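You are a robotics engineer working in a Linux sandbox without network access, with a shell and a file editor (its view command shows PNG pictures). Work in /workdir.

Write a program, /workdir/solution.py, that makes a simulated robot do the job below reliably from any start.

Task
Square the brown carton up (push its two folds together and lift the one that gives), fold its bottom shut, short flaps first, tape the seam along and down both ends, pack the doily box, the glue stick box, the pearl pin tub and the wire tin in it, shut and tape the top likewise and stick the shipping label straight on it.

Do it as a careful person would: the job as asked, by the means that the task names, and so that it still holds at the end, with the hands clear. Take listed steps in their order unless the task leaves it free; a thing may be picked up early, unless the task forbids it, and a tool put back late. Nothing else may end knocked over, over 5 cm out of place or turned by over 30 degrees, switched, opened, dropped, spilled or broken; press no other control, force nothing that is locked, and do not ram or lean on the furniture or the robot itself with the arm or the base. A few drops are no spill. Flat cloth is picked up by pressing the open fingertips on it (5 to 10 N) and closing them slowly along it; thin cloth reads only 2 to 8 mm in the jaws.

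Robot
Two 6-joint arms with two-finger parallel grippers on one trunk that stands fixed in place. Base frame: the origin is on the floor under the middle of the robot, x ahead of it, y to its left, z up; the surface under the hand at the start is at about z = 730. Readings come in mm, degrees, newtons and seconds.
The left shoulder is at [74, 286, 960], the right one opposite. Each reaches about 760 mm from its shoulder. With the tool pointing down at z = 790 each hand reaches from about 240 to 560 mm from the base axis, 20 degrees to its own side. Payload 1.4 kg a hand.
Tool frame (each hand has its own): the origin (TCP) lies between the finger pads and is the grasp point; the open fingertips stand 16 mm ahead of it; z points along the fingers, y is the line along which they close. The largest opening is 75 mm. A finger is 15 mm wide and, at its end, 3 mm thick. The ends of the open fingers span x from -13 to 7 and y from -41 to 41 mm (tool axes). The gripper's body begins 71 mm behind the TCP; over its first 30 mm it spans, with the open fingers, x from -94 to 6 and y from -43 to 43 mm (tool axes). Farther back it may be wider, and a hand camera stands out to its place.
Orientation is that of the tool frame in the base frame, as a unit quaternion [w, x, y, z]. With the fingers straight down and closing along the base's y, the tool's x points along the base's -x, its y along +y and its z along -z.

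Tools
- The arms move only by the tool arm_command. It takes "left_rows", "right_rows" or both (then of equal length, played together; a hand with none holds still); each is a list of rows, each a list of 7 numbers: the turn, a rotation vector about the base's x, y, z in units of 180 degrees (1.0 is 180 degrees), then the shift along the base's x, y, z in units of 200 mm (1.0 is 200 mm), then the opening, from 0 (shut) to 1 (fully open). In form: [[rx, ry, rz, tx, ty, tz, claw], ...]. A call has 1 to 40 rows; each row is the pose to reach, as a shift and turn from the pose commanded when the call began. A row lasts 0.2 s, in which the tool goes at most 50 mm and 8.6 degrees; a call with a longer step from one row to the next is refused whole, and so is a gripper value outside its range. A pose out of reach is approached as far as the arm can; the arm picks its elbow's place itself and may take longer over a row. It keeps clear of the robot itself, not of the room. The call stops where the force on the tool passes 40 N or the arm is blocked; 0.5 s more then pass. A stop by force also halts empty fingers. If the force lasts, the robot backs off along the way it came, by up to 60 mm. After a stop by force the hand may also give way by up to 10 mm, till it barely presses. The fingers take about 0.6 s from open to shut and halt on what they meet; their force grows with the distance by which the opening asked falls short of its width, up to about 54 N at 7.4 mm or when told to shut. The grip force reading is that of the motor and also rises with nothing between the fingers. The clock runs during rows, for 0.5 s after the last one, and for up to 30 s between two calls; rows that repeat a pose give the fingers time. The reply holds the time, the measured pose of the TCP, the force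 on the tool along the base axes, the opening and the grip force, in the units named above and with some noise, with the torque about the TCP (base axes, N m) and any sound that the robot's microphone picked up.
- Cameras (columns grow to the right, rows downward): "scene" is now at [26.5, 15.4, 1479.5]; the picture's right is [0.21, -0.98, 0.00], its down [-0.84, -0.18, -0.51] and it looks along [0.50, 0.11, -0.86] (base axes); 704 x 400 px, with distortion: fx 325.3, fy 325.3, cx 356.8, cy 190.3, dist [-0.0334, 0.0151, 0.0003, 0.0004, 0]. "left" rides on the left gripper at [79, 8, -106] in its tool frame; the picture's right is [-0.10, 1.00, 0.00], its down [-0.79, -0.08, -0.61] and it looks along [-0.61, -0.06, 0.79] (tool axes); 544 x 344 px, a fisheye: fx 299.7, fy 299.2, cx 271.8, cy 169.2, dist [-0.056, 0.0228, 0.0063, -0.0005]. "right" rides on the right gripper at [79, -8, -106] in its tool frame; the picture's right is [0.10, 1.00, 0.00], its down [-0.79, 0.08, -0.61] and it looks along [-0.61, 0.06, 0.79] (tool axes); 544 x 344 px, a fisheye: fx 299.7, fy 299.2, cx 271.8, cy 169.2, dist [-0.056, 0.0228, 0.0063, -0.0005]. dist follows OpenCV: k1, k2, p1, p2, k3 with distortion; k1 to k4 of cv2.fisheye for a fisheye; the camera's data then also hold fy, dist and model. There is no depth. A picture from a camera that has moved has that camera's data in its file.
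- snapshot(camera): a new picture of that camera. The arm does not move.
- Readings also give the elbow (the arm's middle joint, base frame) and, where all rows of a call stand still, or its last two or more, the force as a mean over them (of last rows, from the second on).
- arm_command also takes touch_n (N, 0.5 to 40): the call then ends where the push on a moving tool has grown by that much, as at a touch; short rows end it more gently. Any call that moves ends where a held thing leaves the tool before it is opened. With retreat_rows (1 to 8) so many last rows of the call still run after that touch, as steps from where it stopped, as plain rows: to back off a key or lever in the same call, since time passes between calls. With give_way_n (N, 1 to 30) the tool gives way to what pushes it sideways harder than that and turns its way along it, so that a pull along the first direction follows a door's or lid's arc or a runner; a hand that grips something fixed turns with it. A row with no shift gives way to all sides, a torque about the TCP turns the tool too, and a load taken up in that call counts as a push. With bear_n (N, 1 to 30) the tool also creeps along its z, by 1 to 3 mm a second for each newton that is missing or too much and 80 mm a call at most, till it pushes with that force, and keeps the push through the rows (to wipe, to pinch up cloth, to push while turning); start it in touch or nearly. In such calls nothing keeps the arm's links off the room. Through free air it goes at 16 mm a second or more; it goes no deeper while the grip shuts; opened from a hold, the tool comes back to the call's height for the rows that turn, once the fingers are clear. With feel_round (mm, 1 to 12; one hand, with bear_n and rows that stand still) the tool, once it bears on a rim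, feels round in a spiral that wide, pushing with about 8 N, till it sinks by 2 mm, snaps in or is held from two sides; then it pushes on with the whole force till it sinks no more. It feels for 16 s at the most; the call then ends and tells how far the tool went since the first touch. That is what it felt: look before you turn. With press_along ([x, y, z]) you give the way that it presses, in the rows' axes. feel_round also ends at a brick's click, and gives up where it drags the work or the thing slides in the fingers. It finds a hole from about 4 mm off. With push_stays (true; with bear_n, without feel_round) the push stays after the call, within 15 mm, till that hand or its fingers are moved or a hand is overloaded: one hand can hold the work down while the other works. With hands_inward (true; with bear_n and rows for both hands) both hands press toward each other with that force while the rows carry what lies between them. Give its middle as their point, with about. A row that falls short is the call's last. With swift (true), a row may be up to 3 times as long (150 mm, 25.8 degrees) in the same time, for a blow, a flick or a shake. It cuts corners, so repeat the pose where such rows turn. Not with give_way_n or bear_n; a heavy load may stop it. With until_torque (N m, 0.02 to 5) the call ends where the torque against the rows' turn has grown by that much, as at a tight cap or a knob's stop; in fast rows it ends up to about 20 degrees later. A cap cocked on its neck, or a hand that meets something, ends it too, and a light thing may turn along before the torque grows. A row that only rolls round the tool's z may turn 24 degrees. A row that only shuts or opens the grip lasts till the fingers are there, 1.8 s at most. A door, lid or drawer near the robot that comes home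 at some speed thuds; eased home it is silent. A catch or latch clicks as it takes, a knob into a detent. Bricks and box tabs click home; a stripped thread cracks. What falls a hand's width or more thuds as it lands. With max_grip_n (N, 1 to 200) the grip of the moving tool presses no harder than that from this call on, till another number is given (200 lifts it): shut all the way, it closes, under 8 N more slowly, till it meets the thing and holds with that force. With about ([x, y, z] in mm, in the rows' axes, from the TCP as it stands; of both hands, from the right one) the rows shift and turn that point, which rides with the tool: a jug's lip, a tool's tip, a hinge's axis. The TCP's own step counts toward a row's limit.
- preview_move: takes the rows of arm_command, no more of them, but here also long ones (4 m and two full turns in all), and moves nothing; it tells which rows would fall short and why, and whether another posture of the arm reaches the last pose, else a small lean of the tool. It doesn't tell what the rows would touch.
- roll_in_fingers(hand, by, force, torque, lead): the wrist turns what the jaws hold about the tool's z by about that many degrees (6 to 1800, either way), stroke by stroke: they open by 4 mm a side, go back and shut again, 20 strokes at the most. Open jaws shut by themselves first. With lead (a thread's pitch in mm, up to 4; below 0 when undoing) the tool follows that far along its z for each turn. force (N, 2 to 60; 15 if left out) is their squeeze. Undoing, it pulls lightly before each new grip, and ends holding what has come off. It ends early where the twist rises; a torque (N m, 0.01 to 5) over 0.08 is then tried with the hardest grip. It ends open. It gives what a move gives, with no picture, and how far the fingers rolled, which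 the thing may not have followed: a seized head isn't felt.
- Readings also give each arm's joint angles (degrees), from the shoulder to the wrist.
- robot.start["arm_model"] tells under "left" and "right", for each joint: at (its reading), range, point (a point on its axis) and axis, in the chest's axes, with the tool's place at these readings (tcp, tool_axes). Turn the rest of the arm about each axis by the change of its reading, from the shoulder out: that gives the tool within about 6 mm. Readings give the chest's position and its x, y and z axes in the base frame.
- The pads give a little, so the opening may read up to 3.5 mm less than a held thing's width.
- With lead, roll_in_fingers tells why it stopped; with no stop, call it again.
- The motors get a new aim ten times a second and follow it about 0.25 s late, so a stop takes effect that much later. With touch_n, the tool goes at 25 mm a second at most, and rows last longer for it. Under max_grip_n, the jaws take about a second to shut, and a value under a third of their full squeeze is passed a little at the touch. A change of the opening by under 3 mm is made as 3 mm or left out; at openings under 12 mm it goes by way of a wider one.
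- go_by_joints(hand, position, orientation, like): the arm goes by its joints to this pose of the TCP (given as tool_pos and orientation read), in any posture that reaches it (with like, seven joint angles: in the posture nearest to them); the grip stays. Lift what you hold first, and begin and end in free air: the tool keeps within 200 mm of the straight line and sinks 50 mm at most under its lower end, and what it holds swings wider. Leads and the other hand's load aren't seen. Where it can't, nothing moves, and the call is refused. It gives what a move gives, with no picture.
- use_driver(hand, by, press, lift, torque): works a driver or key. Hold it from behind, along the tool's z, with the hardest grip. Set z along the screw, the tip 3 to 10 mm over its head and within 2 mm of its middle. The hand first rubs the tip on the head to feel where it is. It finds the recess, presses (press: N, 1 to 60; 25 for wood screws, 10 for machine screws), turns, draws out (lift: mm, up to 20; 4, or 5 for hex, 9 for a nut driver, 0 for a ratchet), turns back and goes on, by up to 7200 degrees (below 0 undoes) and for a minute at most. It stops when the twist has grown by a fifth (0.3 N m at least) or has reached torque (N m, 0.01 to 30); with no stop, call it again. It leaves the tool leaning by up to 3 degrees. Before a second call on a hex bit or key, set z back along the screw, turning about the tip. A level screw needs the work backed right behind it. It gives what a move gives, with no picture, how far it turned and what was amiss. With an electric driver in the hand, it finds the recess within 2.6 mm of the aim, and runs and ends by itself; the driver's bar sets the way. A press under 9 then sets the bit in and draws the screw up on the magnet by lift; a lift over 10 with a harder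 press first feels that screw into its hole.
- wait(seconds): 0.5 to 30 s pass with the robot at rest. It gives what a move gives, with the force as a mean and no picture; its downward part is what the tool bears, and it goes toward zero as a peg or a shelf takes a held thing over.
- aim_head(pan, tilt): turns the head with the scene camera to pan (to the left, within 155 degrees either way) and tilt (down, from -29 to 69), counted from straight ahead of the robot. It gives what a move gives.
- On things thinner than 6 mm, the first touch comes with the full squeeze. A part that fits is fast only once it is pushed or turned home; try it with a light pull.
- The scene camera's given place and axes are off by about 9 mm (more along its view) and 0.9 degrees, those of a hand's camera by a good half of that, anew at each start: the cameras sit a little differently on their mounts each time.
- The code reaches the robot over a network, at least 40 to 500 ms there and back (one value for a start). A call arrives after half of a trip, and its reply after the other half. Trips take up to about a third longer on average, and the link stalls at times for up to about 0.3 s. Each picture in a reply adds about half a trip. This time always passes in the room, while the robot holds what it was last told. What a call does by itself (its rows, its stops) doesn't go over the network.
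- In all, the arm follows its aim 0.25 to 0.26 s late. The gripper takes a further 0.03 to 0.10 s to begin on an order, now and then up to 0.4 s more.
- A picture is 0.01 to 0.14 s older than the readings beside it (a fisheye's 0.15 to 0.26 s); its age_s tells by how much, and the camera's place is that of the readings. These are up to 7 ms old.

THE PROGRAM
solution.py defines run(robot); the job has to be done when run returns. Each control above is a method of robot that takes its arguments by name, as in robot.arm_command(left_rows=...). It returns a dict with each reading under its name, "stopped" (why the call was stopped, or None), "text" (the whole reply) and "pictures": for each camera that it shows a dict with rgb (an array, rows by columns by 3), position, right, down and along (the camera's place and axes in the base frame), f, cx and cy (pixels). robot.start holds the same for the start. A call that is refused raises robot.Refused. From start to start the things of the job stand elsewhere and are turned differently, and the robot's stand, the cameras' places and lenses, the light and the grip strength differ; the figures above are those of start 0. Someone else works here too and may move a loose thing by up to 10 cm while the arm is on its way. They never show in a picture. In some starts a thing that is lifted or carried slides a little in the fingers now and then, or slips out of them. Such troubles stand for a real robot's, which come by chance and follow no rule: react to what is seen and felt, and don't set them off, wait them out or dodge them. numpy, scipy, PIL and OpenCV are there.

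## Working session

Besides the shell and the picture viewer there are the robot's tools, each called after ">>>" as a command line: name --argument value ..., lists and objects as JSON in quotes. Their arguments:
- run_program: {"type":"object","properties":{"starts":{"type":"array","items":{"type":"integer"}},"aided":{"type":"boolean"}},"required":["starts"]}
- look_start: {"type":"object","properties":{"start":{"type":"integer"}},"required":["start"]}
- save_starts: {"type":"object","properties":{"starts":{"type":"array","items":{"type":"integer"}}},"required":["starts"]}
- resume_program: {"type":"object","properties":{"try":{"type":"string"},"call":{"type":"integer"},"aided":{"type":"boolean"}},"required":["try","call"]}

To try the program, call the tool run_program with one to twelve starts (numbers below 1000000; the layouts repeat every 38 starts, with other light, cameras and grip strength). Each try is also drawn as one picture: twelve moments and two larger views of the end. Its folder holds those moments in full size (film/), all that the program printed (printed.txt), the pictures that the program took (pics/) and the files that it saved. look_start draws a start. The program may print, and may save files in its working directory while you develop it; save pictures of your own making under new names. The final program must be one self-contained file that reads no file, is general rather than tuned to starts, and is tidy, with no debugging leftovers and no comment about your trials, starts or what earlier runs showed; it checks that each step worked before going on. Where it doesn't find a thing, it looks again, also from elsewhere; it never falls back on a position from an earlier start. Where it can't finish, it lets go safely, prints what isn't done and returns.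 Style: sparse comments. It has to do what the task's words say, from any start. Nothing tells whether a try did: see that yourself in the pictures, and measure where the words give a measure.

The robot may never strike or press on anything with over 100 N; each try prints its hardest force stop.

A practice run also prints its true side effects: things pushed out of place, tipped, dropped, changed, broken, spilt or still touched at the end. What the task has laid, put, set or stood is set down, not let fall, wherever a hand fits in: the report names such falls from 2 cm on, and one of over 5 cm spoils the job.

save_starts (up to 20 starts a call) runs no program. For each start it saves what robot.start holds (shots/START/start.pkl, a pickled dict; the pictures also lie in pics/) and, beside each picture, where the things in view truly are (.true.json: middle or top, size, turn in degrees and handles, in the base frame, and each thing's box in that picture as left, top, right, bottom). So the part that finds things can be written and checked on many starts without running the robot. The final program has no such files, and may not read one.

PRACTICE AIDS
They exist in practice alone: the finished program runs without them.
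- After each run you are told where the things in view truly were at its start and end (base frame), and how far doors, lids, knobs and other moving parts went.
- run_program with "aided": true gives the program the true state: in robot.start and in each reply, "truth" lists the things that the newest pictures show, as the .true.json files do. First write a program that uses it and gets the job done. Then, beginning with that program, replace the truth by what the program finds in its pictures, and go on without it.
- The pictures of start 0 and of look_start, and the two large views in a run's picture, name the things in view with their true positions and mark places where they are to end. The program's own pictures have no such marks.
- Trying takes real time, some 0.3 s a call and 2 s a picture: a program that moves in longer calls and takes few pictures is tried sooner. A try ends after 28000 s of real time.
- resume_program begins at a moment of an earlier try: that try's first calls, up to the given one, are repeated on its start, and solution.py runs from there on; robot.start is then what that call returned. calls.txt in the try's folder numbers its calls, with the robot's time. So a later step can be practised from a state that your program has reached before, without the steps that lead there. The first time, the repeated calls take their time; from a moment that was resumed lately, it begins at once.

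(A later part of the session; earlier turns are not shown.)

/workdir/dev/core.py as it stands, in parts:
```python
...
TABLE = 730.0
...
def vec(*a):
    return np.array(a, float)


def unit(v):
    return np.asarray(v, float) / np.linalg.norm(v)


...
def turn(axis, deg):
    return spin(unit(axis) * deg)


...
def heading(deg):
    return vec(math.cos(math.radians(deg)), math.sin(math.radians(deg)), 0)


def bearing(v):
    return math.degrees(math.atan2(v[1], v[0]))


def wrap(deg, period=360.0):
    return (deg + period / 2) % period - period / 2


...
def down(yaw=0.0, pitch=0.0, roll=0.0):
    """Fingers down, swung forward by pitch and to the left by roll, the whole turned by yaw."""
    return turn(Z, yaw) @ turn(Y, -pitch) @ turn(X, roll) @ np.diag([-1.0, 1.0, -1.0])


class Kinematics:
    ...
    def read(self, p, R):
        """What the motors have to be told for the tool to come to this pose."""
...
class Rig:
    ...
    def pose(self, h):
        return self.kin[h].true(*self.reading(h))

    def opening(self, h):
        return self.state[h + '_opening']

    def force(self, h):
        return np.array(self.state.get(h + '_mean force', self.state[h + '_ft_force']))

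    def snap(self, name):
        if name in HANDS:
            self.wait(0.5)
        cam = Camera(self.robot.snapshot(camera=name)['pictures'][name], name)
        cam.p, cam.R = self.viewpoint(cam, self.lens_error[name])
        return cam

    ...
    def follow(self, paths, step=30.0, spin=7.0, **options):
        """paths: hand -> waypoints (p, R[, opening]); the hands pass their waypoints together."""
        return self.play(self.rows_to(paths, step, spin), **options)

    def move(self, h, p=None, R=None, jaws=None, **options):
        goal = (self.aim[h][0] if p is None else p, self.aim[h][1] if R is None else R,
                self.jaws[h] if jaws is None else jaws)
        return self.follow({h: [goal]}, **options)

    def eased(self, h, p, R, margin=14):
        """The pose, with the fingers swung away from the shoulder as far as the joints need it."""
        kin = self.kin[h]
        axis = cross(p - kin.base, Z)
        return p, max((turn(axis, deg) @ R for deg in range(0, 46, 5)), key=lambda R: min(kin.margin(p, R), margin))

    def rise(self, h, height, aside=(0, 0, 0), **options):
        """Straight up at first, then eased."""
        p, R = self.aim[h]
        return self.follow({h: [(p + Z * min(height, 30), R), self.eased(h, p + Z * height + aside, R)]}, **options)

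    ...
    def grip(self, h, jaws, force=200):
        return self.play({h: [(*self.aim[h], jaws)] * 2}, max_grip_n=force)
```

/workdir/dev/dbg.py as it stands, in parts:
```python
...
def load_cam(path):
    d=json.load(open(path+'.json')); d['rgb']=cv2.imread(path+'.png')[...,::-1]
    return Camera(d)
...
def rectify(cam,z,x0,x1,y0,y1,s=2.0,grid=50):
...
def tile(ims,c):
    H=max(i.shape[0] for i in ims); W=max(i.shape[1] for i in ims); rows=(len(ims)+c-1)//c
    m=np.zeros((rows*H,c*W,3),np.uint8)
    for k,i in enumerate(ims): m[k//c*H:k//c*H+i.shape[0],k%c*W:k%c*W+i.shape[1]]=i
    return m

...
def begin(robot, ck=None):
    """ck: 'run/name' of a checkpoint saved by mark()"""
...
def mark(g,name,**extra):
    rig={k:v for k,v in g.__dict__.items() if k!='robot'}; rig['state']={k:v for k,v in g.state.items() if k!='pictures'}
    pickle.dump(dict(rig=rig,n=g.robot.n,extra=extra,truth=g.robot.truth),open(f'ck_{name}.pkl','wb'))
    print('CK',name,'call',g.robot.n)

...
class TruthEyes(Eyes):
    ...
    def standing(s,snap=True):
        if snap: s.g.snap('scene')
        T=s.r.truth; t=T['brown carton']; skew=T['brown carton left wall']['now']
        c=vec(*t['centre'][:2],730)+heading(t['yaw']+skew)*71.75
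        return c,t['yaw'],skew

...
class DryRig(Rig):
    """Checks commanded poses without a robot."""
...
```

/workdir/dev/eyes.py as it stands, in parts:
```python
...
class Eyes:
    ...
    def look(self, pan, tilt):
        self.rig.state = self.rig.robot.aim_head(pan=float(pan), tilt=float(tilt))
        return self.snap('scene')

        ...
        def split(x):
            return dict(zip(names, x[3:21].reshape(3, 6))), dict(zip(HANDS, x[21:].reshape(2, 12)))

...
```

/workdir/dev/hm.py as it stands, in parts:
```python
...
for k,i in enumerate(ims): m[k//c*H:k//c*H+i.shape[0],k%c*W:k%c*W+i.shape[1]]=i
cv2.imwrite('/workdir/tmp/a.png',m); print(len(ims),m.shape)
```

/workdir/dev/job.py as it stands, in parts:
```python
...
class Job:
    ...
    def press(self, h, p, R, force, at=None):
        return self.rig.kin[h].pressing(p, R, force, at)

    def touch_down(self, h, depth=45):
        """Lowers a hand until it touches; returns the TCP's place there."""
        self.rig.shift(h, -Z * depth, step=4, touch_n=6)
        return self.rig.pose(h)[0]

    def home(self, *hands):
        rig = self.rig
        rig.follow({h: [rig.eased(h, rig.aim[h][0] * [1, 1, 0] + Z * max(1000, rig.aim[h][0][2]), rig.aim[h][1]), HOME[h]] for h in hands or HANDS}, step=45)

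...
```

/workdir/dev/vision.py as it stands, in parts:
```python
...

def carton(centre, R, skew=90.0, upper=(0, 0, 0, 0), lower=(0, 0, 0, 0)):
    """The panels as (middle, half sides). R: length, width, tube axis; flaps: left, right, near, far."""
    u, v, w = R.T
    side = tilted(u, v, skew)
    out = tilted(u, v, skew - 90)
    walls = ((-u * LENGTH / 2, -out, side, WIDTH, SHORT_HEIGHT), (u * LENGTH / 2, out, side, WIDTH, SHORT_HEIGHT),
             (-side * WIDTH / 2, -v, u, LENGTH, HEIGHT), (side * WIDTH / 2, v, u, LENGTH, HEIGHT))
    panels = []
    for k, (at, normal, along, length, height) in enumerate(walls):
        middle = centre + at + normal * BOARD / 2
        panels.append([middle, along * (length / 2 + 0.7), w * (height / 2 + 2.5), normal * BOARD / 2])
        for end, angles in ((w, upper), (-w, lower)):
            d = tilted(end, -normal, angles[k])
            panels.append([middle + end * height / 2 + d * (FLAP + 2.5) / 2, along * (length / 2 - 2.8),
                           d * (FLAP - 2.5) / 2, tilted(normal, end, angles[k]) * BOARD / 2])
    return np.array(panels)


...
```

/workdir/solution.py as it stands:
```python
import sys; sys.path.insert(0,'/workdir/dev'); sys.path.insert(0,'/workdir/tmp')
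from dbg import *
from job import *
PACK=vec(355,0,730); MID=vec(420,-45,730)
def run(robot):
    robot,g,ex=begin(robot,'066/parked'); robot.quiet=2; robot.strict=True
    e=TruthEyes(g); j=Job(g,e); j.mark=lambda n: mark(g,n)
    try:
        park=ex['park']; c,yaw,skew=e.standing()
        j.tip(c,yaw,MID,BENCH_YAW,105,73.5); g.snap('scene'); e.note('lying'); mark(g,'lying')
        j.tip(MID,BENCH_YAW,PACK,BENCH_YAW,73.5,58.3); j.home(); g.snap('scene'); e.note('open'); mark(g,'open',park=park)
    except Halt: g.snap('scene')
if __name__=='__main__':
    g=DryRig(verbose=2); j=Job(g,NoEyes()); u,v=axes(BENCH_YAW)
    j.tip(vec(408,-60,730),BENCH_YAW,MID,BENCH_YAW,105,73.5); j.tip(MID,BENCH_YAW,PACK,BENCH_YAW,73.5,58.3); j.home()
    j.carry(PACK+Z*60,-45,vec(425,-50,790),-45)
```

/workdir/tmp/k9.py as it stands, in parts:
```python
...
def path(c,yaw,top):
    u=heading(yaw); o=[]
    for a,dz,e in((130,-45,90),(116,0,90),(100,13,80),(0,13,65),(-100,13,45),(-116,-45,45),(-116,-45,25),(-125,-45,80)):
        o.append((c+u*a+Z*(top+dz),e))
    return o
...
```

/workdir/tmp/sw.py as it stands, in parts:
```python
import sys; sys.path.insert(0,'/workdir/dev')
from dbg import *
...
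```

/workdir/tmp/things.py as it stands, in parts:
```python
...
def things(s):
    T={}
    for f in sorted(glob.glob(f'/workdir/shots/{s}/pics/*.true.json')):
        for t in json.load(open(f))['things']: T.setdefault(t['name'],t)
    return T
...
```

```bash
cd /workdir; cat tmp/things.py; python3 tmp/things.py | cut -c1-220; cat shots/2/pics/000_scene.true.json | head -c 1500
```

```text
import json,glob,numpy as np
def things(s):
    T={}
    for f in sorted(glob.glob(f'/workdir/shots/{s}/pics/*.true.json')):
        for t in json.load(open(f))['things']: T.setdefault(t['name'],t)
    return T
if __name__=='__main__':
  for s in range(38):
    T=things(s); o=f'{s:2d}'
    for n,sh in (('brown carton',0),('pearl pin tub',-300),('wire tin',-300),('doily box',300),('glue stick box',300),('shipping label',300),('teal tape gun',0)):
        t=T.get(n)
        if not t: o+=' |'+' '*(18 if n[0] in 'pw' else 14); continue
        c=t['centre']; o+=f' |{c[0]:4.0f},{c[1]:4.0f}'
        if n[0] not in 'pw': o+=f' {t["yaw"]:4.0f}'
        if sh: o+=f' r{np.hypot(c[0]-60,c[1]-sh):3.0f}'
    print(o)
 0 | 324, -78  -70 | 581,-277 r522 | 639,-344 r581 | 226, 128 -132 r239 | 236, 282   23 r177 | 521, 232  -92 r466 | 451,-472   24
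 1 | 374, -62  -79 | 769,-385 r714 | 683,-338 r624 | 421, 171   13 r383 | 384, 356   84 r329 | 549, 273  -90 r490 | 507,-485   21
 2 | 386,   0  -88 | 630,-142 r591 | 788,-315 r728 | 496, 194  -64 r449 | 346, 247  -36 r291 | 539, 330  -91 r480 | 497,-400   16
 3 |               | 433,-229 r380 | 445,-408 r400 | 642,  86  -51 r620 | 723, 376 -149 r667 | 781, 204 -135 r727 | 215,-301  -24
 4 | 386,-143  -83 | 602,-252 r544 | 658,-312 r598 | 390,  85  -10 r394 | 331, 309  155 r271 | 562, 288  -84 r502 | 474,-450   20
 5 | 319, -80  -51 | 593,-295 r533 | 653,-371 r597 | 430, 112  -31 r415 | 284, 119 -145 r288 | 567, 284 -113 r507 | 436,-485   21
 6 | 428,-118  -79 | 703,-320 r643 | 748,-397 r695 | 341, 159   22 r314 | 407, 292  -25 r347 | 580, 295 -113 r520 | 497,-482   16
 7 | 306,-113  -93 | 527,-245 r470 | 618,-343 r560 | 319, 128   50 r311 | 334, 320    7 r275 | 496, 265  -85 r437 | 436,-485   21
 8 | 356, -30  -43 | 587,-252 r529 | 712,-293 r652 | 326, 211    2 r280 | 340, 405  -35 r299 | 474, 318  -86 r414 | 430,-409   22
 9 | 330, -93  -61 | 576,-238 r520 | 581,-337 r522 | 431, 116 -151 r414 | 339, 202  131 r296 | 546, 307 -126 r486 | 436,-485   21
10 | 352, -16  -63 | 581,-236 r525 | 682,-313 r622 | 326, 185  142 r290 | 262, 298 -101 r202 | 494, 233  -94 r439 | 485,-448   21
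11 | 304,   9  -79 | 543,-206 r492 | 677,-305 r617 | 423, 225  -44 r371 | 331, 340    8 r274 | 479, 343  -90 r421 | 436,-415   21
12 | 352, -94  -71 | 611,-205 r559 | 634,-303 r574 | 457, 192   98 r411 | 370, 343  -96 r313 | 537, 329 -108 r478 | 435,-413   18
13 | 412, -67  -62 | 684,-189 r634 | 700,-291 r640 | 299, 249  -45 r244 | 485, 130  -23 r458 | 604, 332  -95 r545 |              
14 | 391,  30 -103 | 481,-271 r422 | 466,-406 r420 | 601, 160  122 r559 | 646, 314  145 r586 | 776, 184 -132 r725 | 216,-301  -22
15 | 344, -55  -79 | 554,-174 r510 | 647,-262 r588 | 384, 159  -24 r353 | 213, 169 -135 r201 | 553, 342  -74 r495 | 436,-399   25
16 | 391, -15  -64 | 664,-210 r611 | 773,-369 r716 | 280, 210  -43 r238 | 380, 414  -90 r340 | 484, 299  -97 r424 | 507,-414   17
17 | 326, -56  -95 | 585,-191 r536 | 650,-298 r590 | 404, 209  165 r356 | 352, 323   35 r293 | 537, 341 -106 r479 | 426,-393   20
18 | 345,-151  -86 | 570,-269 r511 | 655,-322 r595 | 376,  83   55 r383 | 221, 193   18 r193 | 506, 264  -94 r447 |              
19 | 333, -49  -96 | 561,-150 r523 | 648,-288 r588 | 438, 147  127 r408 | 331, 259   36 r274 | 457, 318  -87 r397 | 439,-407   23
20 | 318, -67  -84 | 564,-211 r512 | 662,-318 r602 | 411, 161  153 r378 | 276, 283  136 r217 | 543, 318  -90 r483 | 431,-415   19
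21 | 339, -26  -79 | 614,-276 r555 | 708,-323 r648 | 356, 159  -53 r328 | 365, 272  -28 r306 | 514, 308  -90 r454 | 471,-450   21
22 | 304, -62  -79 | 600,-338 r541 | 537,-290 r477 | 412, 103  -50 r403 | 332, 221   30 r283 | 479, 273  -90 r420 | 436,-485   21
23 | 404,-105  -61 | 640,-212 r587 | 676,-320 r616 | 442, 174   41 r402 | 270, 258   13 r214 | 546, 273  -73 r487 |              
24 | 342, -72  -60 | 567,-272 r508 | 630,-340 r571 | 477, 101 -173 r462 | 312, 208  116 r268 | 488, 291 -117 r428 | 444,-456   17
25 | 410, -97  -79 | 648,-321 r588 | 765,-383 r710 | 505, 123   43 r479 | 398, 264   -5 r340 | 585, 237  -90 r529 | 542,-521   21
26 | 389,   5  -64 | 652,-204 r600 | 779,-335 r720 | 395, 240  -17 r340 | 474, 403 -164 r427 | 593, 317  -88 r533 | 513,-411   22
27 | 370,-140  -46 | 640,-212 r587 | 660,-338 r601 | 255, 150   28 r246 | 290, 306 -171 r230 | 576, 304 -101 r516 | 471,-450   21
28 | 342, -32  -81 | 698,-347 r640 | 560,-187 r513 | 269, 211  115 r227 | 493, 204  -40 r444 | 562, 346 -103 r504 | 449,-402   19
29 | 281,  27  -70 | 546,-166 r504 | 660,-282 r600 | 400, 227   68 r348 | 227, 381   26 r186 | 500, 349  -70 r443 | 406,-374   28
30 | 395,-155  -84 | 577,-211 r525 | 680,-352 r622 | 451, 204   25 r403 | 444,  51   54 r458 | 649, 278 -116 r589 |              
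31 | 317,   5  -68 | 580,-155 r540 | 561,-241 r504 | 319, 233  -16 r268 | 342, 420  -10 r306 | 493, 332  -81 r434 | 436,-415   21
32 | 306,  61  -82 | 534, -91 r518 | 616,-209 r563 | 437, 261  166 r379 | 296, 402   -3 r257 | 527, 411  -93 r480 | 440,-343   15
33 | 312, -11 -103 | 550,-273 r491 | 639,-374 r584 | 418, 181  -30 r377 | 312, 272  128 r254 | 563, 295 -100 r503 | 436,-485   21
34 | 304, -42  -91 | 527, -98 r509 | 637,-257 r579 | 317, 188   38 r280 | 257, 385   52 r215 | 512, 351  -84 r455 | 411,-377   25
35 | 431, -73  -81 | 680,-191 r630 | 763,-317 r703 | 439, 168  -38 r401 | 353, 294  138 r293 | 593, 283  -83 r533 | 538,-452   23
36 | 304,   9  -79 | 540,-205 r489 | 612,-267 r553 | 443, 191  102 r398 | 357, 405 -164 r315 | 479, 343  -90 r421 | 436,-415   21
37 | 374, -62  -79 | 612,-283 r552 | 753,-391 r699 | 461, 132  -40 r435 | 486, 372   38 r432 | 549, 273  -90 r490 | 507,-485   21
{"time_s": 0.0, "things": [{"name": "brown carton", "centre": [386.0, 0.0, 732.0], "size": [200.0, 91.0, 4.0], "yaw": -88.0, "tilt": 0, "foot_top_z": [730.0, 733.0]}, {"name": "doily box", "centre": [496.0, 194.0, 746.0], "size": [105.0, 54.0, 32.0], "yaw": -64.0, "tilt": 0, "foot_top_z": [730.0, 762.0], "box": [272, 176, 320, 211]}, {"name": "brown carton inside", "top": [347.0, -1.0, 803.0], "size": [188.0, 128.0], "yaw": -88.0}, {"name": "glue stick box", "centre": [346.0, 247.0, 741.0], "size": [108.0, 40.0, 22.0], "yaw": -36.0, "tilt": 0, "foot_top_z": [730.0, 752.0], "box": [235, 224, 284, 270]}, {"name": "pearl pin tub", "centre": [630.0, -142.0, 747.0], "size": [52.0, 52.0, 35.0], "yaw": 127.0, "tilt": 0, "foot_top_z": [730.0, 765.0], "box": [420, 151, 441, 173]}, {"name": "wire tin", "centre": [788.0, -315.0, 743.0], "size": [51.0, 51.0, 26.0], "yaw": 159.0, "tilt": 0,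 "foot_top_z": [730.0, 756.0], "box": [479, 117, 499, 136]}, {"name": "shipping label", "centre": [539.0, 330.0, 805.0], "size": [76.0, 114.0, 0.0], "yaw": -91.0, "tilt": 0, "foot_top_z": [804.0, 806.0], "box": [219, 140, 263, 181]}, {"name": "doily ruffle", "centre": [202.0, 558.0, 769.0], "size": [51.0, 50.0, 63.0], "yaw": -16.0, "tilt": 0, "foot_top_z": [738.0, 801.0], "box": [73, 272, 101, 297]}, {"name": "doily ruffle", "centre": [285.0, 574.0, 769.0], "size": [51.0, 50.0, 63.0], "yaw": 31.0, "tilt": 0, "foot_top_z": [738.0, 801.0], "box": [86, 236, 114, 257]}, {"name": "doily ruffle", "centre": [1
```

```bash
cd /workdir; cat > tmp/lay.py <<'E'
import sys; sys.path.insert(0,'/workdir/dev')
from dbg import *
ims=[]
for s in map(int,sys.argv[1:]):
    cam=load_cam(f'/workdir/shots/{s}/pics/000_scene')
    im=rectify(cam,730,60,900,-750,750,0.42,100)
    cv2.putText(im,str(s),(20,40),0,1,(0,255,255),2); ims.append(im)
cv2.imwrite('tmp/a.png',tile(ims,3))
E
python3 tmp/lay.py 0 2 3 8 13 14 18 25 29 30 32 37; python3 - <<'E'
import sys; sys.path.insert(0,'/workdir/tmp')
from things import things
import collections
for s in range(38):
    T=things(s); print(s,[ (n,int(t.get('centre',t.get('top'))[0]),int(t.get('centre',t.get('top'))[1])) for n,t in T.items() if not n.startswith(('brown','pearl','wire','doily box','glue','ship','teal','label','doily ruffle','ribbon'))])
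E
```

```text
0 []
1 [('pick board', 277, 546)]
2 [('pick board', 277, 617)]
3 []
4 []
5 []
6 []
7 []
8 []
9 [('pick board', 206, 546)]
10 []
11 [('pick board', 206, 617)]
12 []
13 [('pick board', 277, 617)]
14 []
15 []
16 []
17 []
18 [('pick board', 206, 546)]
19 []
20 []
21 []
22 []
23 [('pick board', 241, 581)]
24 []
25 [('pick board', 312, 510)]
26 []
27 []
28 [('pick board', 206, 617)]
29 []
30 [('pick board', 277, 546)]
31 []
32 []
33 []
34 []
35 [('pick board', 312, 581)]
36 []
37 [('pick board', 277, 546)]
```

View /workdir/tmp/a.png

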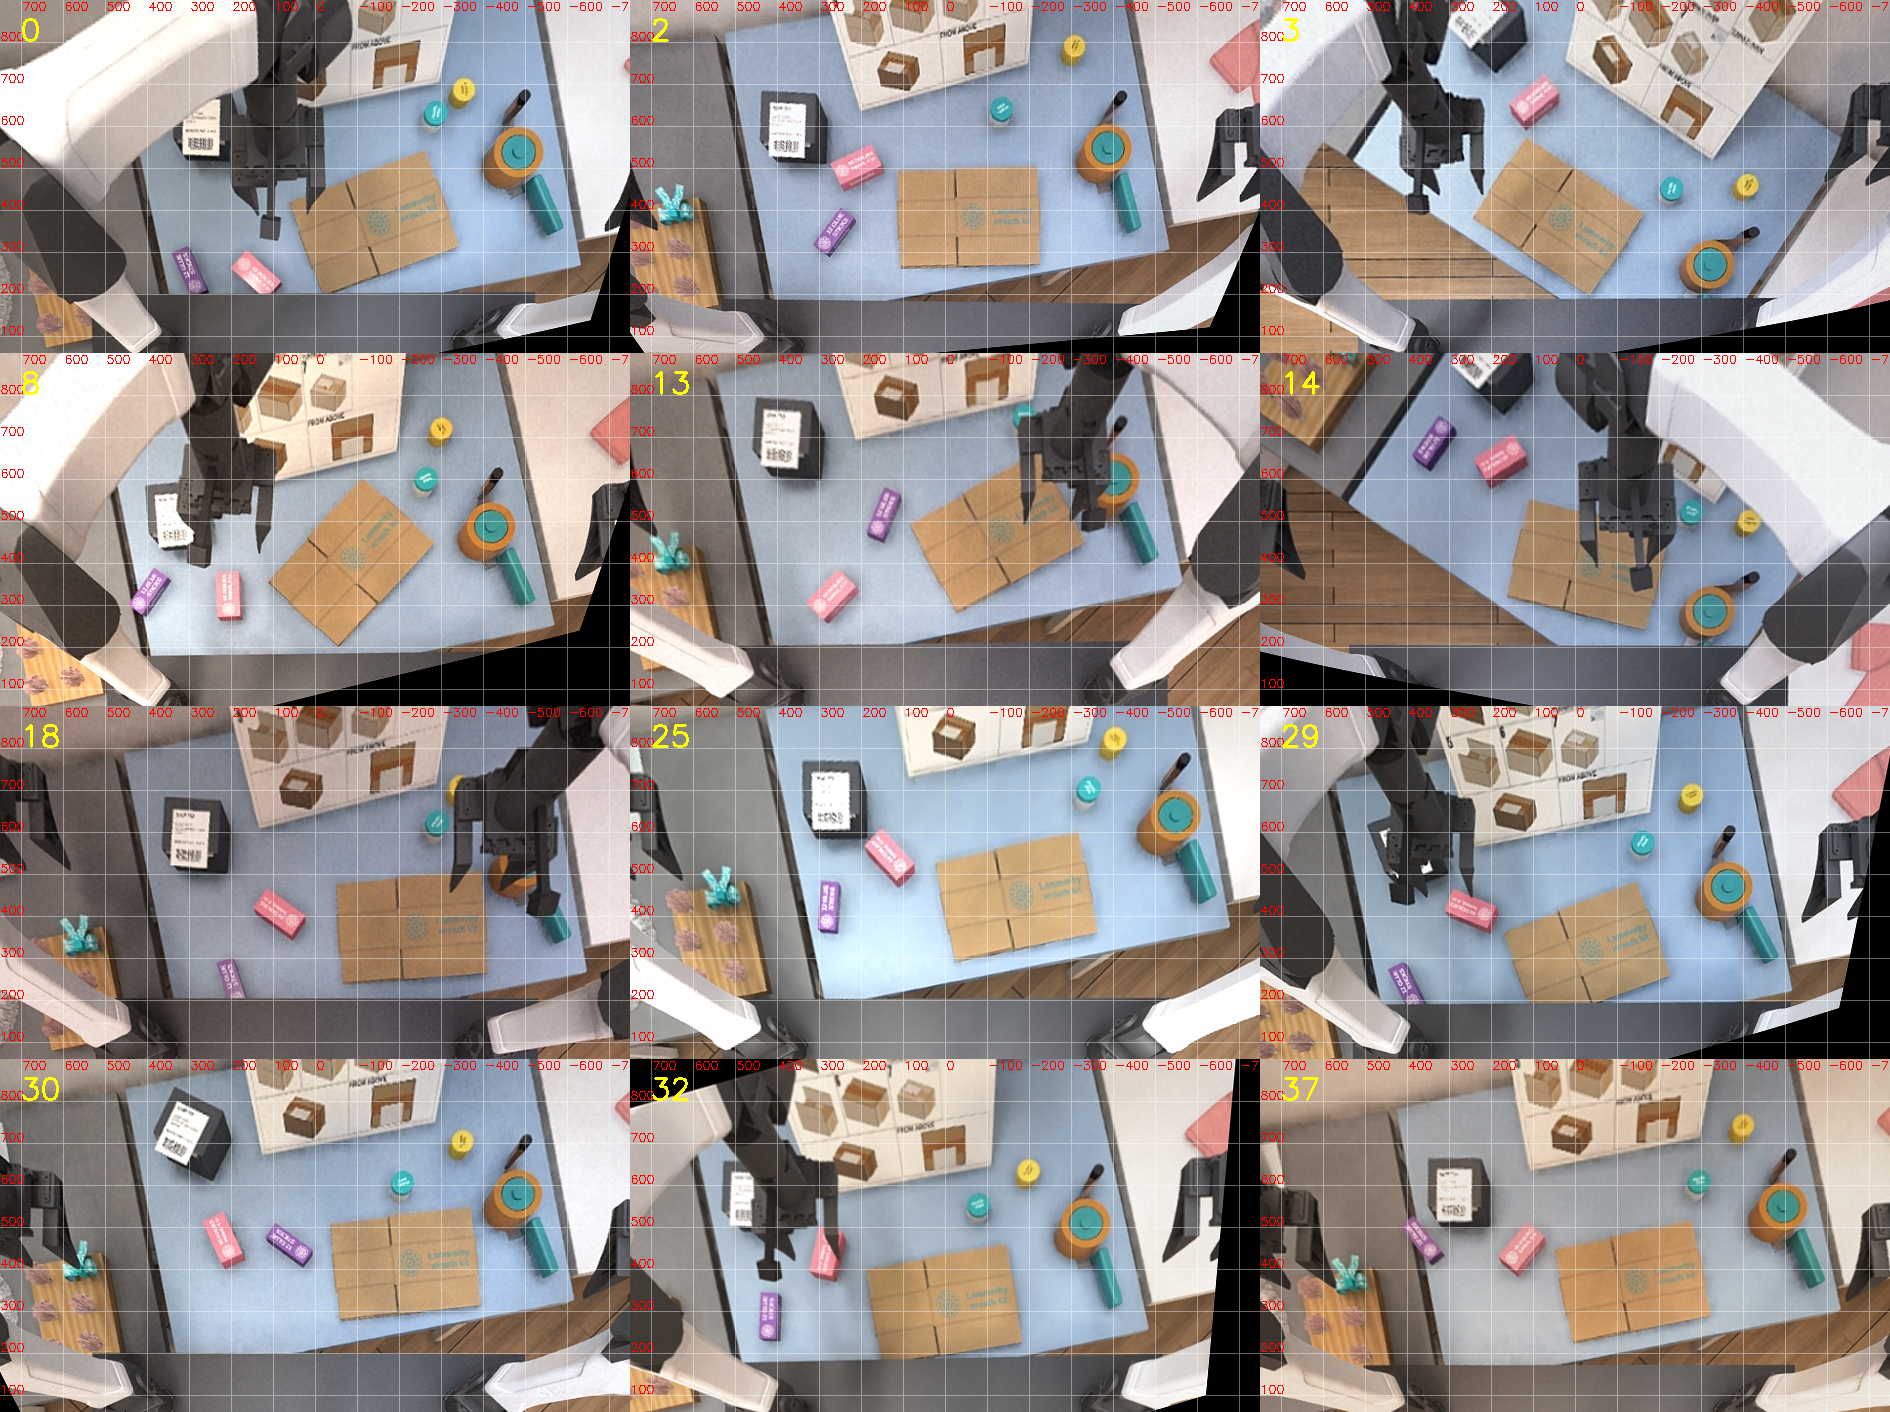

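```bash
cd /workdir; python3 - <<'E'
import sys; sys.path.insert(0,'/workdir/tmp')
from things import things
import numpy as np
for s in (0,2,5,14,29,30):
    T=things(s)
    for n in ('label feeder','shipping label','teal tape gun','pearl pin tub','wire tin','doily box','glue stick box'):
        if n in T and (s==2 or 'label' in n): print(s,{k:v for k,v in T[n].items() if k!='box'})
import collections
print(collections.Counter((n,tuple(t['size'])) for s in range(38) for n,t in things(s).items() if n in ('label feeder','shipping label','pearl pin tub','wire tin','doily box','glue stick box')))
E
ls runs/ | head -70 | tr '\n' ' '; cat dev/hm.py
```

```text
0 {'name': 'shipping label', 'centre': [521.0, 232.0, 805.0], 'size': [76.0, 114.0, 0.0], 'yaw': -92.0, 'tilt': 0, 'foot_top_z': [804.0, 806.0]}
2 {'name': 'shipping label', 'centre': [539.0, 330.0, 805.0], 'size': [76.0, 114.0, 0.0], 'yaw': -91.0, 'tilt': 0, 'foot_top_z': [804.0, 806.0]}
2 {'name': 'teal tape gun', 'centre': [497.0, -400.0, 759.0], 'size': [307.0, 125.0, 58.0], 'yaw': 16.0, 'tilt': 0, 'foot_top_z': [730.0, 788.0], 'handles': [[412.0, -442.0, 759.0]]}
2 {'name': 'pearl pin tub', 'centre': [630.0, -142.0, 747.0], 'size': [52.0, 52.0, 35.0], 'yaw': 127.0, 'tilt': 0, 'foot_top_z': [730.0, 765.0]}
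2 {'name': 'wire tin', 'centre': [788.0, -315.0, 743.0], 'size': [51.0, 51.0, 26.0], 'yaw': 159.0, 'tilt': 0, 'foot_top_z': [730.0, 756.0]}
2 {'name': 'doily box', 'centre': [496.0, 194.0, 746.0], 'size': [105.0, 54.0, 32.0], 'yaw': -64.0, 'tilt': 0, 'foot_top_z': [730.0, 762.0]}
2 {'name': 'glue stick box', 'centre': [346.0, 247.0, 741.0], 'size': [108.0, 40.0, 22.0], 'yaw': -36.0, 'tilt': 0, 'foot_top_z': [730.0, 752.0]}
5 {'name': 'label feeder', 'centre': [591.0, 274.0, 767.0], 'size': [120.0, 118.0, 75.0], 'yaw': -113.0, 'tilt': 0, 'foot_top_z': [730.0, 805.0]}
5 {'name': 'shipping label', 'centre': [567.0, 284.0, 805.0], 'size': [76.0, 114.0, 0.0], 'yaw': -113.0, 'tilt': 0, 'foot_top_z': [804.0, 806.0]}
14 {'name': 'shipping label', 'centre': [776.0, 184.0, 805.0], 'size': [76.0, 114.0, 0.0], 'yaw': -132.0, 'tilt': 0, 'foot_top_z': [804.0, 806.0]}
29 {'name': 'label feeder', 'centre': [524.0, 358.0, 767.0], 'size': [120.0, 118.0, 75.0], 'yaw': -70.0, 'tilt': 0, 'foot_top_z': [730.0, 805.0]}
29 {'name': 'shipping label', 'centre': [500.0, 349.0, 805.0], 'size': [76.0, 114.0, 0.0], 'yaw': -70.0, 'tilt': 0, 'foot_top_z': [804.0, 806.0]}
30 {'name': 'shipping label', 'centre': [649.0, 278.0, 805.0], 'size': [76.0, 114.0, 0.0], 'yaw': -116.0, 'tilt': 0, 'foot_top_z': [804.0, 806.0]}
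Counter({('doily box', (105.0, 54.0, 32.0)): 38, ('glue stick box', (108.0, 40.0, 22.0)): 38, ('pearl pin tub', (52.0, 52.0, 35.0)): 38, ('wire tin', (51.0, 51.0, 26.0)): 38, ('shipping label', (76.0, 114.0, 0.0)): 38, ('label feeder', (120.0, 118.0, 75.0)): 17})
003_start2 004_start2 005_start2 006_start2 007_start2 008_start2 009_start2 010_start2 011_start2 012_start2 013_start2 014_start2 015_start2 016_start2 017_start2 018_start2 019_start2 020_start2 021_start0 021_start2 021_start33 021_start8 022_start116 022_start2 022_start40 022_start78 023_start78 024_start2 025_start2 026_start2 027_start2 028_start2 029_start2 030_start2 031_start2 032_start2 033_start2 034_start2 035_start2 036_start2 037_start2 038_start2 039_start2 040_start2 041_start2 042_start2 043_start2 044_start2 045_start2 046_start2 046_start40 046_start78 047_start17 047_start33 047_start8 048_start2 049_start2 050_start2 051_start2 052_start2 053_start2 054_start2 055_start2 056_start2 057_start2 058_start2 059_start2 060_start2 061_start2 062_start2 #!/usr/bin/env python3
"""hm.py run name x0,y0,x1,y1 scale cols [flip]: crops of pictures"""
import sys,glob,cv2,numpy as np,os
run=sorted(glob.glob(f'/workdir/runs/{sys.argv[1]}*'))[-1]; ims=[]; s=float(sys.argv[-2]); c=int(sys.argv[-1])
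for spec in sys.argv[2:-2]:
    name,box=spec.split(':'); x0,y0,x1,y1=map(int,box.split(','))
    for f in sorted(glob.glob(f'{run}/pics/*{name}*.png')):
        if os.path.basename(f).startswith('000'): continue
        im=cv2.imread(f)
        if im.shape[1]==544: im=im[::-1,::-1]
        im=cv2.resize(np.ascontiguousarray(im[y0:y1,x0:x1]),None,fx=s,fy=s,interpolation=cv2.INTER_CUBIC)
        cv2.putText(im,os.path.basename(f)[:-4],(3,14),0,0.5,(0,0,255),1); ims.append(im)
H=max(i.shape[0] for i in ims); W=max(i.shape[1] for i in ims); rows=(len(ims)+c-1)//c
m=np.zeros((rows*H,c*W,3),np.uint8)
for k,i in enumerate(ims): m[k//c*H:k//c*H+i.shape[0],k%c*W:k%c*W+i.shape[1]]=i
cv2.imwrite('/workdir/tmp/a.png',m); print(len(ims),m.shape)
```

```bash
cd /workdir; cat > dev/room.py <<'E'
from core import *

LENGTH, WIDTH, HEIGHT, FLAP, BOARD = 200.0, 140.0, 91.0, 70.5, 3.5
SHORT_HEIGHT, FLOOR = 84.0, 7.0
DOILIES, GLUE, TUB, TIN = 'doily box', 'glue stick box', 'pearl pin tub', 'wire tin'
GUN, LABEL, FLAT, TUBE, CARTON = 'tape gun', 'shipping label', 'flat carton', 'lying carton', 'carton'
SIZE = {DOILIES: (105, 54, 32), GLUE: (108, 40, 22), TUB: (52, 52, 35), TIN: (51, 51, 26)}
ROUND = (TUB, TIN)

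# Upright prisms in each thing's own frame: middle x and y, turn, length, width, corner radius, height.
SHAPE = {name: [(0, 0, 0, l, w, w / 2 * (name in ROUND), h)] for name, (l, w, h) in SIZE.items()}
SHAPE[GUN] = [(-89, -17, 0, 128, 34, 0, 46), (36.5, 10, 0, 105, 105, 52, 58), (110, -33, -30, 96, 40, 10, 56)]
SHAPE[LABEL] = [(0, 26, 0, 120, 118, 0, 75), (0, 0, 0, 76, 114, 0, 76)]
SHAPE[FLAT] = [(70, 0, 0, 347, 232, 0, 10)]
SHAPE[TUBE] = [(10, 0, 0, 230, 232, 0, 147)]
SHAPE[CARTON] = [(0, 0, 0, 207, 147, 0, 163)]


def axes(yaw):
    return heading(yaw), heading(yaw + 90)


def tilted(a, b, deg):
    return a * math.cos(math.radians(deg)) + b * math.sin(math.radians(deg))


def prisms(name, c, yaw):
    out = np.array(SHAPE[name], float)
    out[:, :2] = c[:2] + out[:, :2] @ turn(Z, yaw)[:2, :2].T
    out[:, 2] += yaw
    return out


def gaps(points, blocks):
    """Distance of each point from the nearest prism."""
    x, y = (points[..., None, :2] - blocks[:, :2]).T
    cos, sin = (f(np.radians(blocks[:, 2])) for f in (np.cos, np.sin))
    a = np.abs(x.T * cos + y.T * sin) - blocks[:, 3] / 2 + blocks[:, 5]
    b = np.abs(y.T * cos - x.T * sin) - blocks[:, 4] / 2 + blocks[:, 5]
    aside = np.hypot(np.maximum(a, 0), np.maximum(b, 0)) + np.minimum(np.maximum(a, b), 0) - blocks[:, 5]
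    return np.maximum(aside, points[..., 2:] - TABLE - blocks[:, 6]).min(-1)


def footprint(blocks, spacing=20):
    """Points on the table that cover the prisms."""
    out = []
    for x, y, yaw, length, width, radius, _ in blocks:
        a, b = np.meshgrid(*(np.linspace(-s / 2, s / 2, int(s / spacing) + 2) for s in (length, width)))
        u, v = axes(yaw)
        pts = vec(x, y, TABLE) + a.reshape(-1, 1) * u + b.reshape(-1, 1) * v
        out.append(pts[gaps(pts, np.array([[x, y, yaw, length, width, radius, 1]])) < 4])
    return np.vstack(out)


def hand_balls(jaws):
    """The hand as spheres (x, y, z, radius) in the tool's frame; the fingertips come first."""
    finger = ((5.5, 14.5, 1.5), (-6.5, 14.5, 1.5), (3, 0, 4), (-20, 0, 4), (0, -22, 7), (-38, -22, 7),
              (-4, -48, 11), (-45, -48, 11), (-84, -52, 11))
    balls = [(x, s * (jaws / 2 + r), z, r) for x, z, r in finger for s in (-1, 1)]
    balls += [(x, y, -71, 11) for x in (-84, -44, -4) for y in (-33, 0, 33)]
    balls += [(79, 0, -119, 17), (40, 0, -117, 8)] + [(-44, 0, z, 34) for z in (-120, -165, -210)]
    return np.array(balls, float)


def clearance(p, R, jaws, blocks):
    """Room between the hand and the prisms, the robot's own stand and (but for the fingertips) the table."""
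    balls = hand_balls(jaws)
    at = p + balls[:, :3] @ R.T
    room = np.minimum(gaps(at, blocks), np.maximum(at[:, 0] - 160, at[:, 2] - 862))
    room[8:] = np.minimum(room[8:], at[8:, 2] - TABLE)
    return float((room - balls[:, 3]).min())
E
python3 - <<'E'
s=open('/workdir/dev/vision.py').read()
i=s.index('def carton(')
open('/workdir/dev/vision.py','w').write('from room import *\n\n\n'+s[i:])
E
cat > dev/pack.py <<'E'
from job import *

HAND_FOR = {DOILIES: 'left', GLUE: 'left', TUB: 'right', TIN: 'right'}
# In the carton: the middle along and across, the height of the bed, and the hand's pitch and roll.
BED = {GLUE: (-38, 36, FLOOR, -12, 20), DOILIES: (-38, -20, FLOOR, -12, -8),
       TIN: (-64, -16, FLOOR + 32, -5, -3), TUB: (-7, -16, FLOOR + 32, -3, -3)}
OFF_CENTRE = {GLUE: 18, DOILIES: 18, TUB: 0, TIN: 0}
GRIP_HEIGHT = {GLUE: 22, DOILIES: 28, TUB: 28, TIN: 23}


class Packer(Job):
    def grasps(self, name, c, yaw, blocks, pitches, wanted=0):
        """Ways to take an item at this place, the best first: (worth, p, R)."""
        h = HAND_FOR[name]
        kin = self.rig.kin[h]
        ahead = bearing(c - kin.base)
        found = []
        for way in ahead + np.arange(-90, 91, 15) if name in ROUND else (yaw, yaw + 180):
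            for pitch in pitches:
                R = down(way, pitch)
                p = c + heading(way) * OFF_CENTRE[name] * (pitch < 15) + Z * GRIP_HEIGHT[name]
                margin = kin.margin(p, R)
                if margin > 5 and kin.margin(p + Z * 40, R) > 2:
                    room = clearance(p, R, min(75, SIZE[name][1] + 22), blocks)
                    if room > 2:
                        worth = min(margin, 18) + 2 * min(room, 14) - abs(pitch - wanted) / 2 - abs(wrap(way - ahead)) / 30
                        found.append((worth, p, R))
        return sorted(found, key=lambda g: -g[0])

    def take(self, name, pitches, wanted=0):
        """Returns the item's middle and axes in the tool's frame, or None."""
        rig, h = self.rig, HAND_FOR[name]
        c, yaw = self.eyes.find(name)
        ways = self.grasps(name, c, yaw, self.eyes.blocks(name), pitches, wanted)
        if not ways:
            return None
        _, p, R = ways[0]
        jaws = min(75, SIZE[name][1] + 22)
        rig.follow({h: [(*rig.eased(h, p + Z * 170, R), jaws), rig.eased(h, p + Z * 80, R), (p + Z * 40, R)]}, step=40)
        rig.move(h, p + (p + Z * 40 - rig.pose(h)[0]) * [0.7, 0.7, 0], step=10)
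        rig.grip(h, 0, 18)
        p, R = rig.pose(h)
        print('took', name, rig.opening(h), R.T @ (c - p), ways[0][0], bearing(-R[:, 0]))
        way = bearing(R[:, 1]) - 90
        held = R.T @ (c + Z * SIZE[name][2] / 2 - p) * [1, 0, 1], R.T @ turn(Z, way)
        rig.move(h, p + Z * 40, step=12)
        return held

    def set_down(self, name, held, c, yaw):
        rig, h = self.rig, HAND_FOR[name]
        R = turn(Z, yaw) @ held[1].T
        p = c + Z * SIZE[name][2] / 2 - R @ held[0]
        rig.follow({h: [rig.eased(h, rig.aim[h][0] + Z * 50, rig.aim[h][1]), rig.eased(h, p + Z * 90, R), (p + Z * 25, R)]}, step=25, carrying=True)
        rig.move(h, p - Z * 2, step=7)
        rig.grip(h, min(75, SIZE[name][1] + 20))
        rig.rise(h, 120)

    def drag(self, name, goal):
        """Draws an item that is too far to be gripped, with a fingertip on its top."""
        rig, h = self.rig, HAND_FOR[name]
        c, _ = self.eyes.find(name)
        kin, blocks = rig.kin[h], self.eyes.blocks(name)

        def touch(at, pitch, side):
            R = down(bearing(at - kin.base), pitch) @ turn(Z, side)
            return at + Z * SIZE[name][2] - R @ vec(0, np.sign(R[2, 1]) * -3, 16), R

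        def worth(way):
            poses = [touch(at, *way) for at in (c, goal)]
            return min(min(kin.margin(*poses[0]), 12), min(clearance(*pose, 0, blocks) for pose in poses)) - way[0] / 20

        way = max(((pitch, side) for pitch in range(35, 71, 5) for side in (-90, 90)), key=worth)
        p, R = touch(c, *way)
        print('drag', way, worth(way))
        rig.follow({h: [(*rig.eased(h, touch(goal, *way)[0] + Z * 120, R), 0), (p + Z * 50, R), (p + Z * 20, R)]}, step=35)
        lower = self.touch_down(h, 35) - p
        print('drag touch', lower)
        pull = unit(goal - c) * 1.5
        rig.follow({h: [self.press(h, p + Z * lower[2], R, pull * min(1, 4 * t) - Z * 3.5)
                        for t in np.linspace(0, 1, 9) for p, R in [touch(c + (goal - c) * t, *way)]]}, step=10)
        p, R = rig.pose(h)
        rig.follow({h: [(p, R), (p + Z * 30, R), (p + Z * 120, R)]})

    def stow(self, name, held, c, yaw):
        """Lowers the held item into the open carton."""
        rig, h = self.rig, HAND_FOR[name]
        u, v = axes(yaw)
        along, across, bed, pitch, roll = BED[name]
        R = turn(u, roll) @ down(yaw, pitch)
        low = np.abs((R @ held[1])[2]) @ vec(*SIZE[name]) / 2
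        p = c + u * along + v * across + Z * (bed + low) - R @ held[0]

        def over(height):
            share = np.interp(height, (35, 130), (1, 0))
            up = max(height, 0) * Z + v * across * np.interp(height, (0, 20, 130), (0, -0.1, -0.9))
            return p + up + Z * min(height, 0), turn(u, roll * share) @ down(yaw, pitch * np.interp(height, (25, 70), (1, 0)))

        top = 190 - bed
        rig.follow({h: [rig.eased(h, rig.aim[h][0] * [1, 1, 0] + Z * (p[2] + top + 10), rig.aim[h][1]), rig.eased(h, *over(top), 8)]}, step=30, carrying=True)
        rig.snap('scene')
        rig.follow({h: [rig.eased(h, *over(height), 6) for height in (150, 130, 100, 70, 45, 25, 12)]}, step=14, carrying=True)
        print('low', rig.pose(h)[0] - over(12)[0], rig.force(h))
        rig.move(h, *over(-3), step=5)
        print('down', rig.pose(h)[0] - over(0)[0], rig.force(h))
        rig.snap('scene')
        rig.grip(h, SIZE[name][1] + 8)
        rig.follow({h: [over(20), *(rig.eased(h, *over(height), 6) for height in (45, 70, 100, 130, top))]}, step=20)
E
cat >> dev/dbg.py <<'E'

TRUTH_NAME={DOILIES:DOILIES,GLUE:GLUE,TUB:TUB,TIN:TIN,GUN:'teal tape gun',LABEL:LABEL}
def _find(s,name):
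    if s.r is not None:
        s.look(*((25,58) if name in (DOILIES,GLUE,LABEL) else (-20,55)))
        for n,k in TRUTH_NAME.items():
            if k in s.r.truth and (n not in SIZE or s.r.truth[k]['centre'][2]<731+SIZE[n][2]/2+2): s.places[n]=(vec(*s.r.truth[k]['centre'][:2],730),s.r.truth[k]['yaw'])
            else: s.places.pop(n,None)
    return s.places[name]
def _blocks(s,*but): return np.vstack([prisms(n,*p) for n,p in s.places.items() if n not in but])
TruthEyes.find=_find; TruthEyes.blocks=_blocks; TruthEyes.places={}
def _items(s):
    c,yaw,sk=s.standing(False); u,v=axes(yaw); o=f'   carton {c[:2]} {yaw}'
    for n in SIZE:
        t=s.r.truth.get(n)
        if t and np.linalg.norm(t['centre'][:2]-c[:2])<120: d=t['centre']-c; o+=f" | {n.split()[0]} {d@u:.0f},{d@v:.0f},{d[2]:.0f} y{wrap(t['yaw']-yaw,180):.0f} t{t['tilt']}"
    print(o)
TruthEyes.items=_items
class DryEyes(TruthEyes):
    def __init__(s,start=2):
        import sys; sys.path.insert(0,'/workdir/tmp'); from things import things
        T=things(start); s.r=None; s.places={n:(vec(*T[k]['centre'][:2],730),T[k]['yaw']) for n,k in TRUTH_NAME.items() if k in T}
    def note(s,t): pass
E
cat > solution.py <<'E'
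import sys; sys.path.insert(0,'/workdir/dev'); sys.path.insert(0,'/workdir/tmp')
from dbg import *
from pack import *
def run(robot):
    robot,g,ex=begin(robot,'067/open'); robot.quiet=2; robot.strict=True
    e=TruthEyes(g); j=Packer(g,e); j.mark=lambda n: mark(g,n)
    try:
        park=ex['park']
        for name in (GLUE,DOILIES):
            e.look(0,64); c,yaw,skew=e.standing(False); e.places[CARTON]=(c,yaw)
            held=j.take(name,(-12,-6,0,6,12),-12); j.stow(name,held,c,yaw); j.home('left'); e.look(0,66); e.items()
        mark(g,'boxes',park=park)
    except Halt: g.snap('scene')
if __name__=='__main__':
    g=DryRig(verbose=2); e=DryEyes(); j=Packer(g,e); c,yaw=vec(355,0,730),-45; e.places[CARTON]=c,yaw
    for name in (GLUE,DOILIES):
        held=j.take(name,(-12,-6,0,6,12),-12); j.stow(name,held,c,yaw); j.home('left')
    j.drag(TIN,vec(690,-312,730))
    held=j.take(TUB,range(0,51,5)); j.set_down(TUB,held,vec(490,-170,730),20); e.places[TUB]=vec(490,-170,730),0
    held=j.take(TUB,(-5,0,5),-3); j.stow(TUB,held,c,yaw); j.stow(TIN,held,c,yaw)
E
python3 solution.py
```

```text
   <module>:17 {'l': 17} gap 491 plate 122
   <module>:17 {'l': 45} gap 494 plate 122
   <module>:17 {'l': 50} gap 499 plate 122
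took glue stick box 0 [15.6  0.  23.8] 42.149428840218754 -36.0
   <module>:17 {'l': 43} gap 493 plate 122
   <module>:17 {'l': 12} gap 265 plate 115
   <module>:17 {'l': 12} gap 229 plate 94
low [0. 0. 0.] [0. 0. 0.]
   <module>:17 {'l': 17} gap 236 plate 109
down [ 0.  0. -3.] [0. 0. 0.]
   <module>:17 {'l': 18} gap 240 plate 110
   <module>:17 {'l': 12} gap 231 plate 94
   home:24 < <module>:17 {'l': 15} gap 274 plate 129
   <module>:17 {'l': 16} gap 444 plate 142
   <module>:17 {'l': 18} gap 448 plate 289
   <module>:17 {'l': 22} gap 452 plate 290
took doily box 0 [15.  -0.  29.7] 41.321840219797494 -64.0
   <module>:17 {'l': 16} gap 447 plate 290
   <module>:17 {'l': 11} gap 264 plate 152
   <module>:17 {'l': 11} gap 252 plate 101
low [0. 0. 0.] [0. 0. 0.]
   <module>:17 {'l': 17} gap 254 plate 120
down [ 0.  0. -3.] [0. 0. 0.]
   <module>:17 {'l': 19} gap 256 plate 120
   <module>:17 {'l': 11} gap 252 plate 101
   home:24 < <module>:17 {'l': 14} gap 271 plate 129
drag (55, -90) 9.25
   <module>:18 {'r': 30} gap 502 plate 141
   touch_down:19 < <module>:18 {'r': 30} gap 592 plate 428
drag touch [  0.   0. -15.]
   <module>:18 {'r': 31} gap 580 plate 324
   <module>:18 {'r': 32} gap 553 plate 324
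   <module>:19 {'r': 19} gap 487 plate 324
   <module>:19 {'r': 23} gap 492 plate 333
   <module>:19 {'r': 28} gap 496 plate 333
took pearl pin tub 0 [11.8 -0.  25.4] 33.5 15.504923728001042
   <module>:19 {'r': 19} gap 492 plate 333
   <module>:19 {'r': 31} gap 480 plate 195
   <module>:19 {'r': 73} gap 484 plate 195
   <module>:19 {'r': 73} gap 487 plate 195
   <module>:19 {'r': 55} gap 481 plate 195
   <module>:20 {'r': 13} gap 474 plate 201
   <module>:20 {'r': 15} gap 479 plate 244
   <module>:20 {'r': 20} gap 482 plate 244
took pearl pin tub 0 [-2.4 -0.  27.9] 45.0 16.837311974445587
   <module>:20 {'r': 13} gap 478 plate 244
   <module>:20 {'r': 9} gap 266 plate 154
   <module>:20 {'r': 9} gap 265 plate 107
low [0. 0. 0.] [0. 0. 0.]
   <module>:20 {'r': 34} gap 291 plate 107
down [ 0.  0. -3.] [0. 0. 0.]
   <module>:20 {'r': 34} gap 293 plate 107
   <module>:20 {'r': 9} gap 265 plate 107
   <module>:20 {'r': 10} gap 228 plate 114
   <module>:20 {'r': 11} gap 227 plate 72
low [0. 0. 0.] [0. 0. 0.]
   <module>:20 {'r': 27} gap 257 plate 70
down [ 0.  0. -3.] [0. 0. 0.]
   <module>:20 {'r': 27} gap 261 plate 70
   <module>:20 {'r': 10} gap 227 plate 70
```

```bash
cd /workdir; python3 - <<'E'
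s=open('solution.py').read()
s=s.replace("""        mark(g,'boxes',park=park)
""","""        mark(g,'boxes',park=park)
        held=j.take(TUB,range(0,51,5)); j.set_down(TUB,held,vec(490,-170,730),20); j.home('right'); print(e.find(TUB))
        j.drag(TIN,vec(690,-260,730)); j.home('right'); print(e.find(TIN)); mark(g,'dragged',park=park)
        for name in (TUB,TIN):
            if name==TIN: held=j.take(TIN,range(0,51,5)); j.set_down(TIN,held,vec(490,-170,730),20); j.home('right'); print(e.find(TIN))
            e.look(0,64); c,yaw,skew=e.standing(False); e.places[CARTON]=(c,yaw)
            held=j.take(name,(-5,0,5),-3); j.stow(name,held,c,yaw); j.home('right'); e.look(0,66); e.items()
        mark(g,'packed',park=park)
""")
open('solution.py','w').write(s)
E
```

```text
(no output)
```

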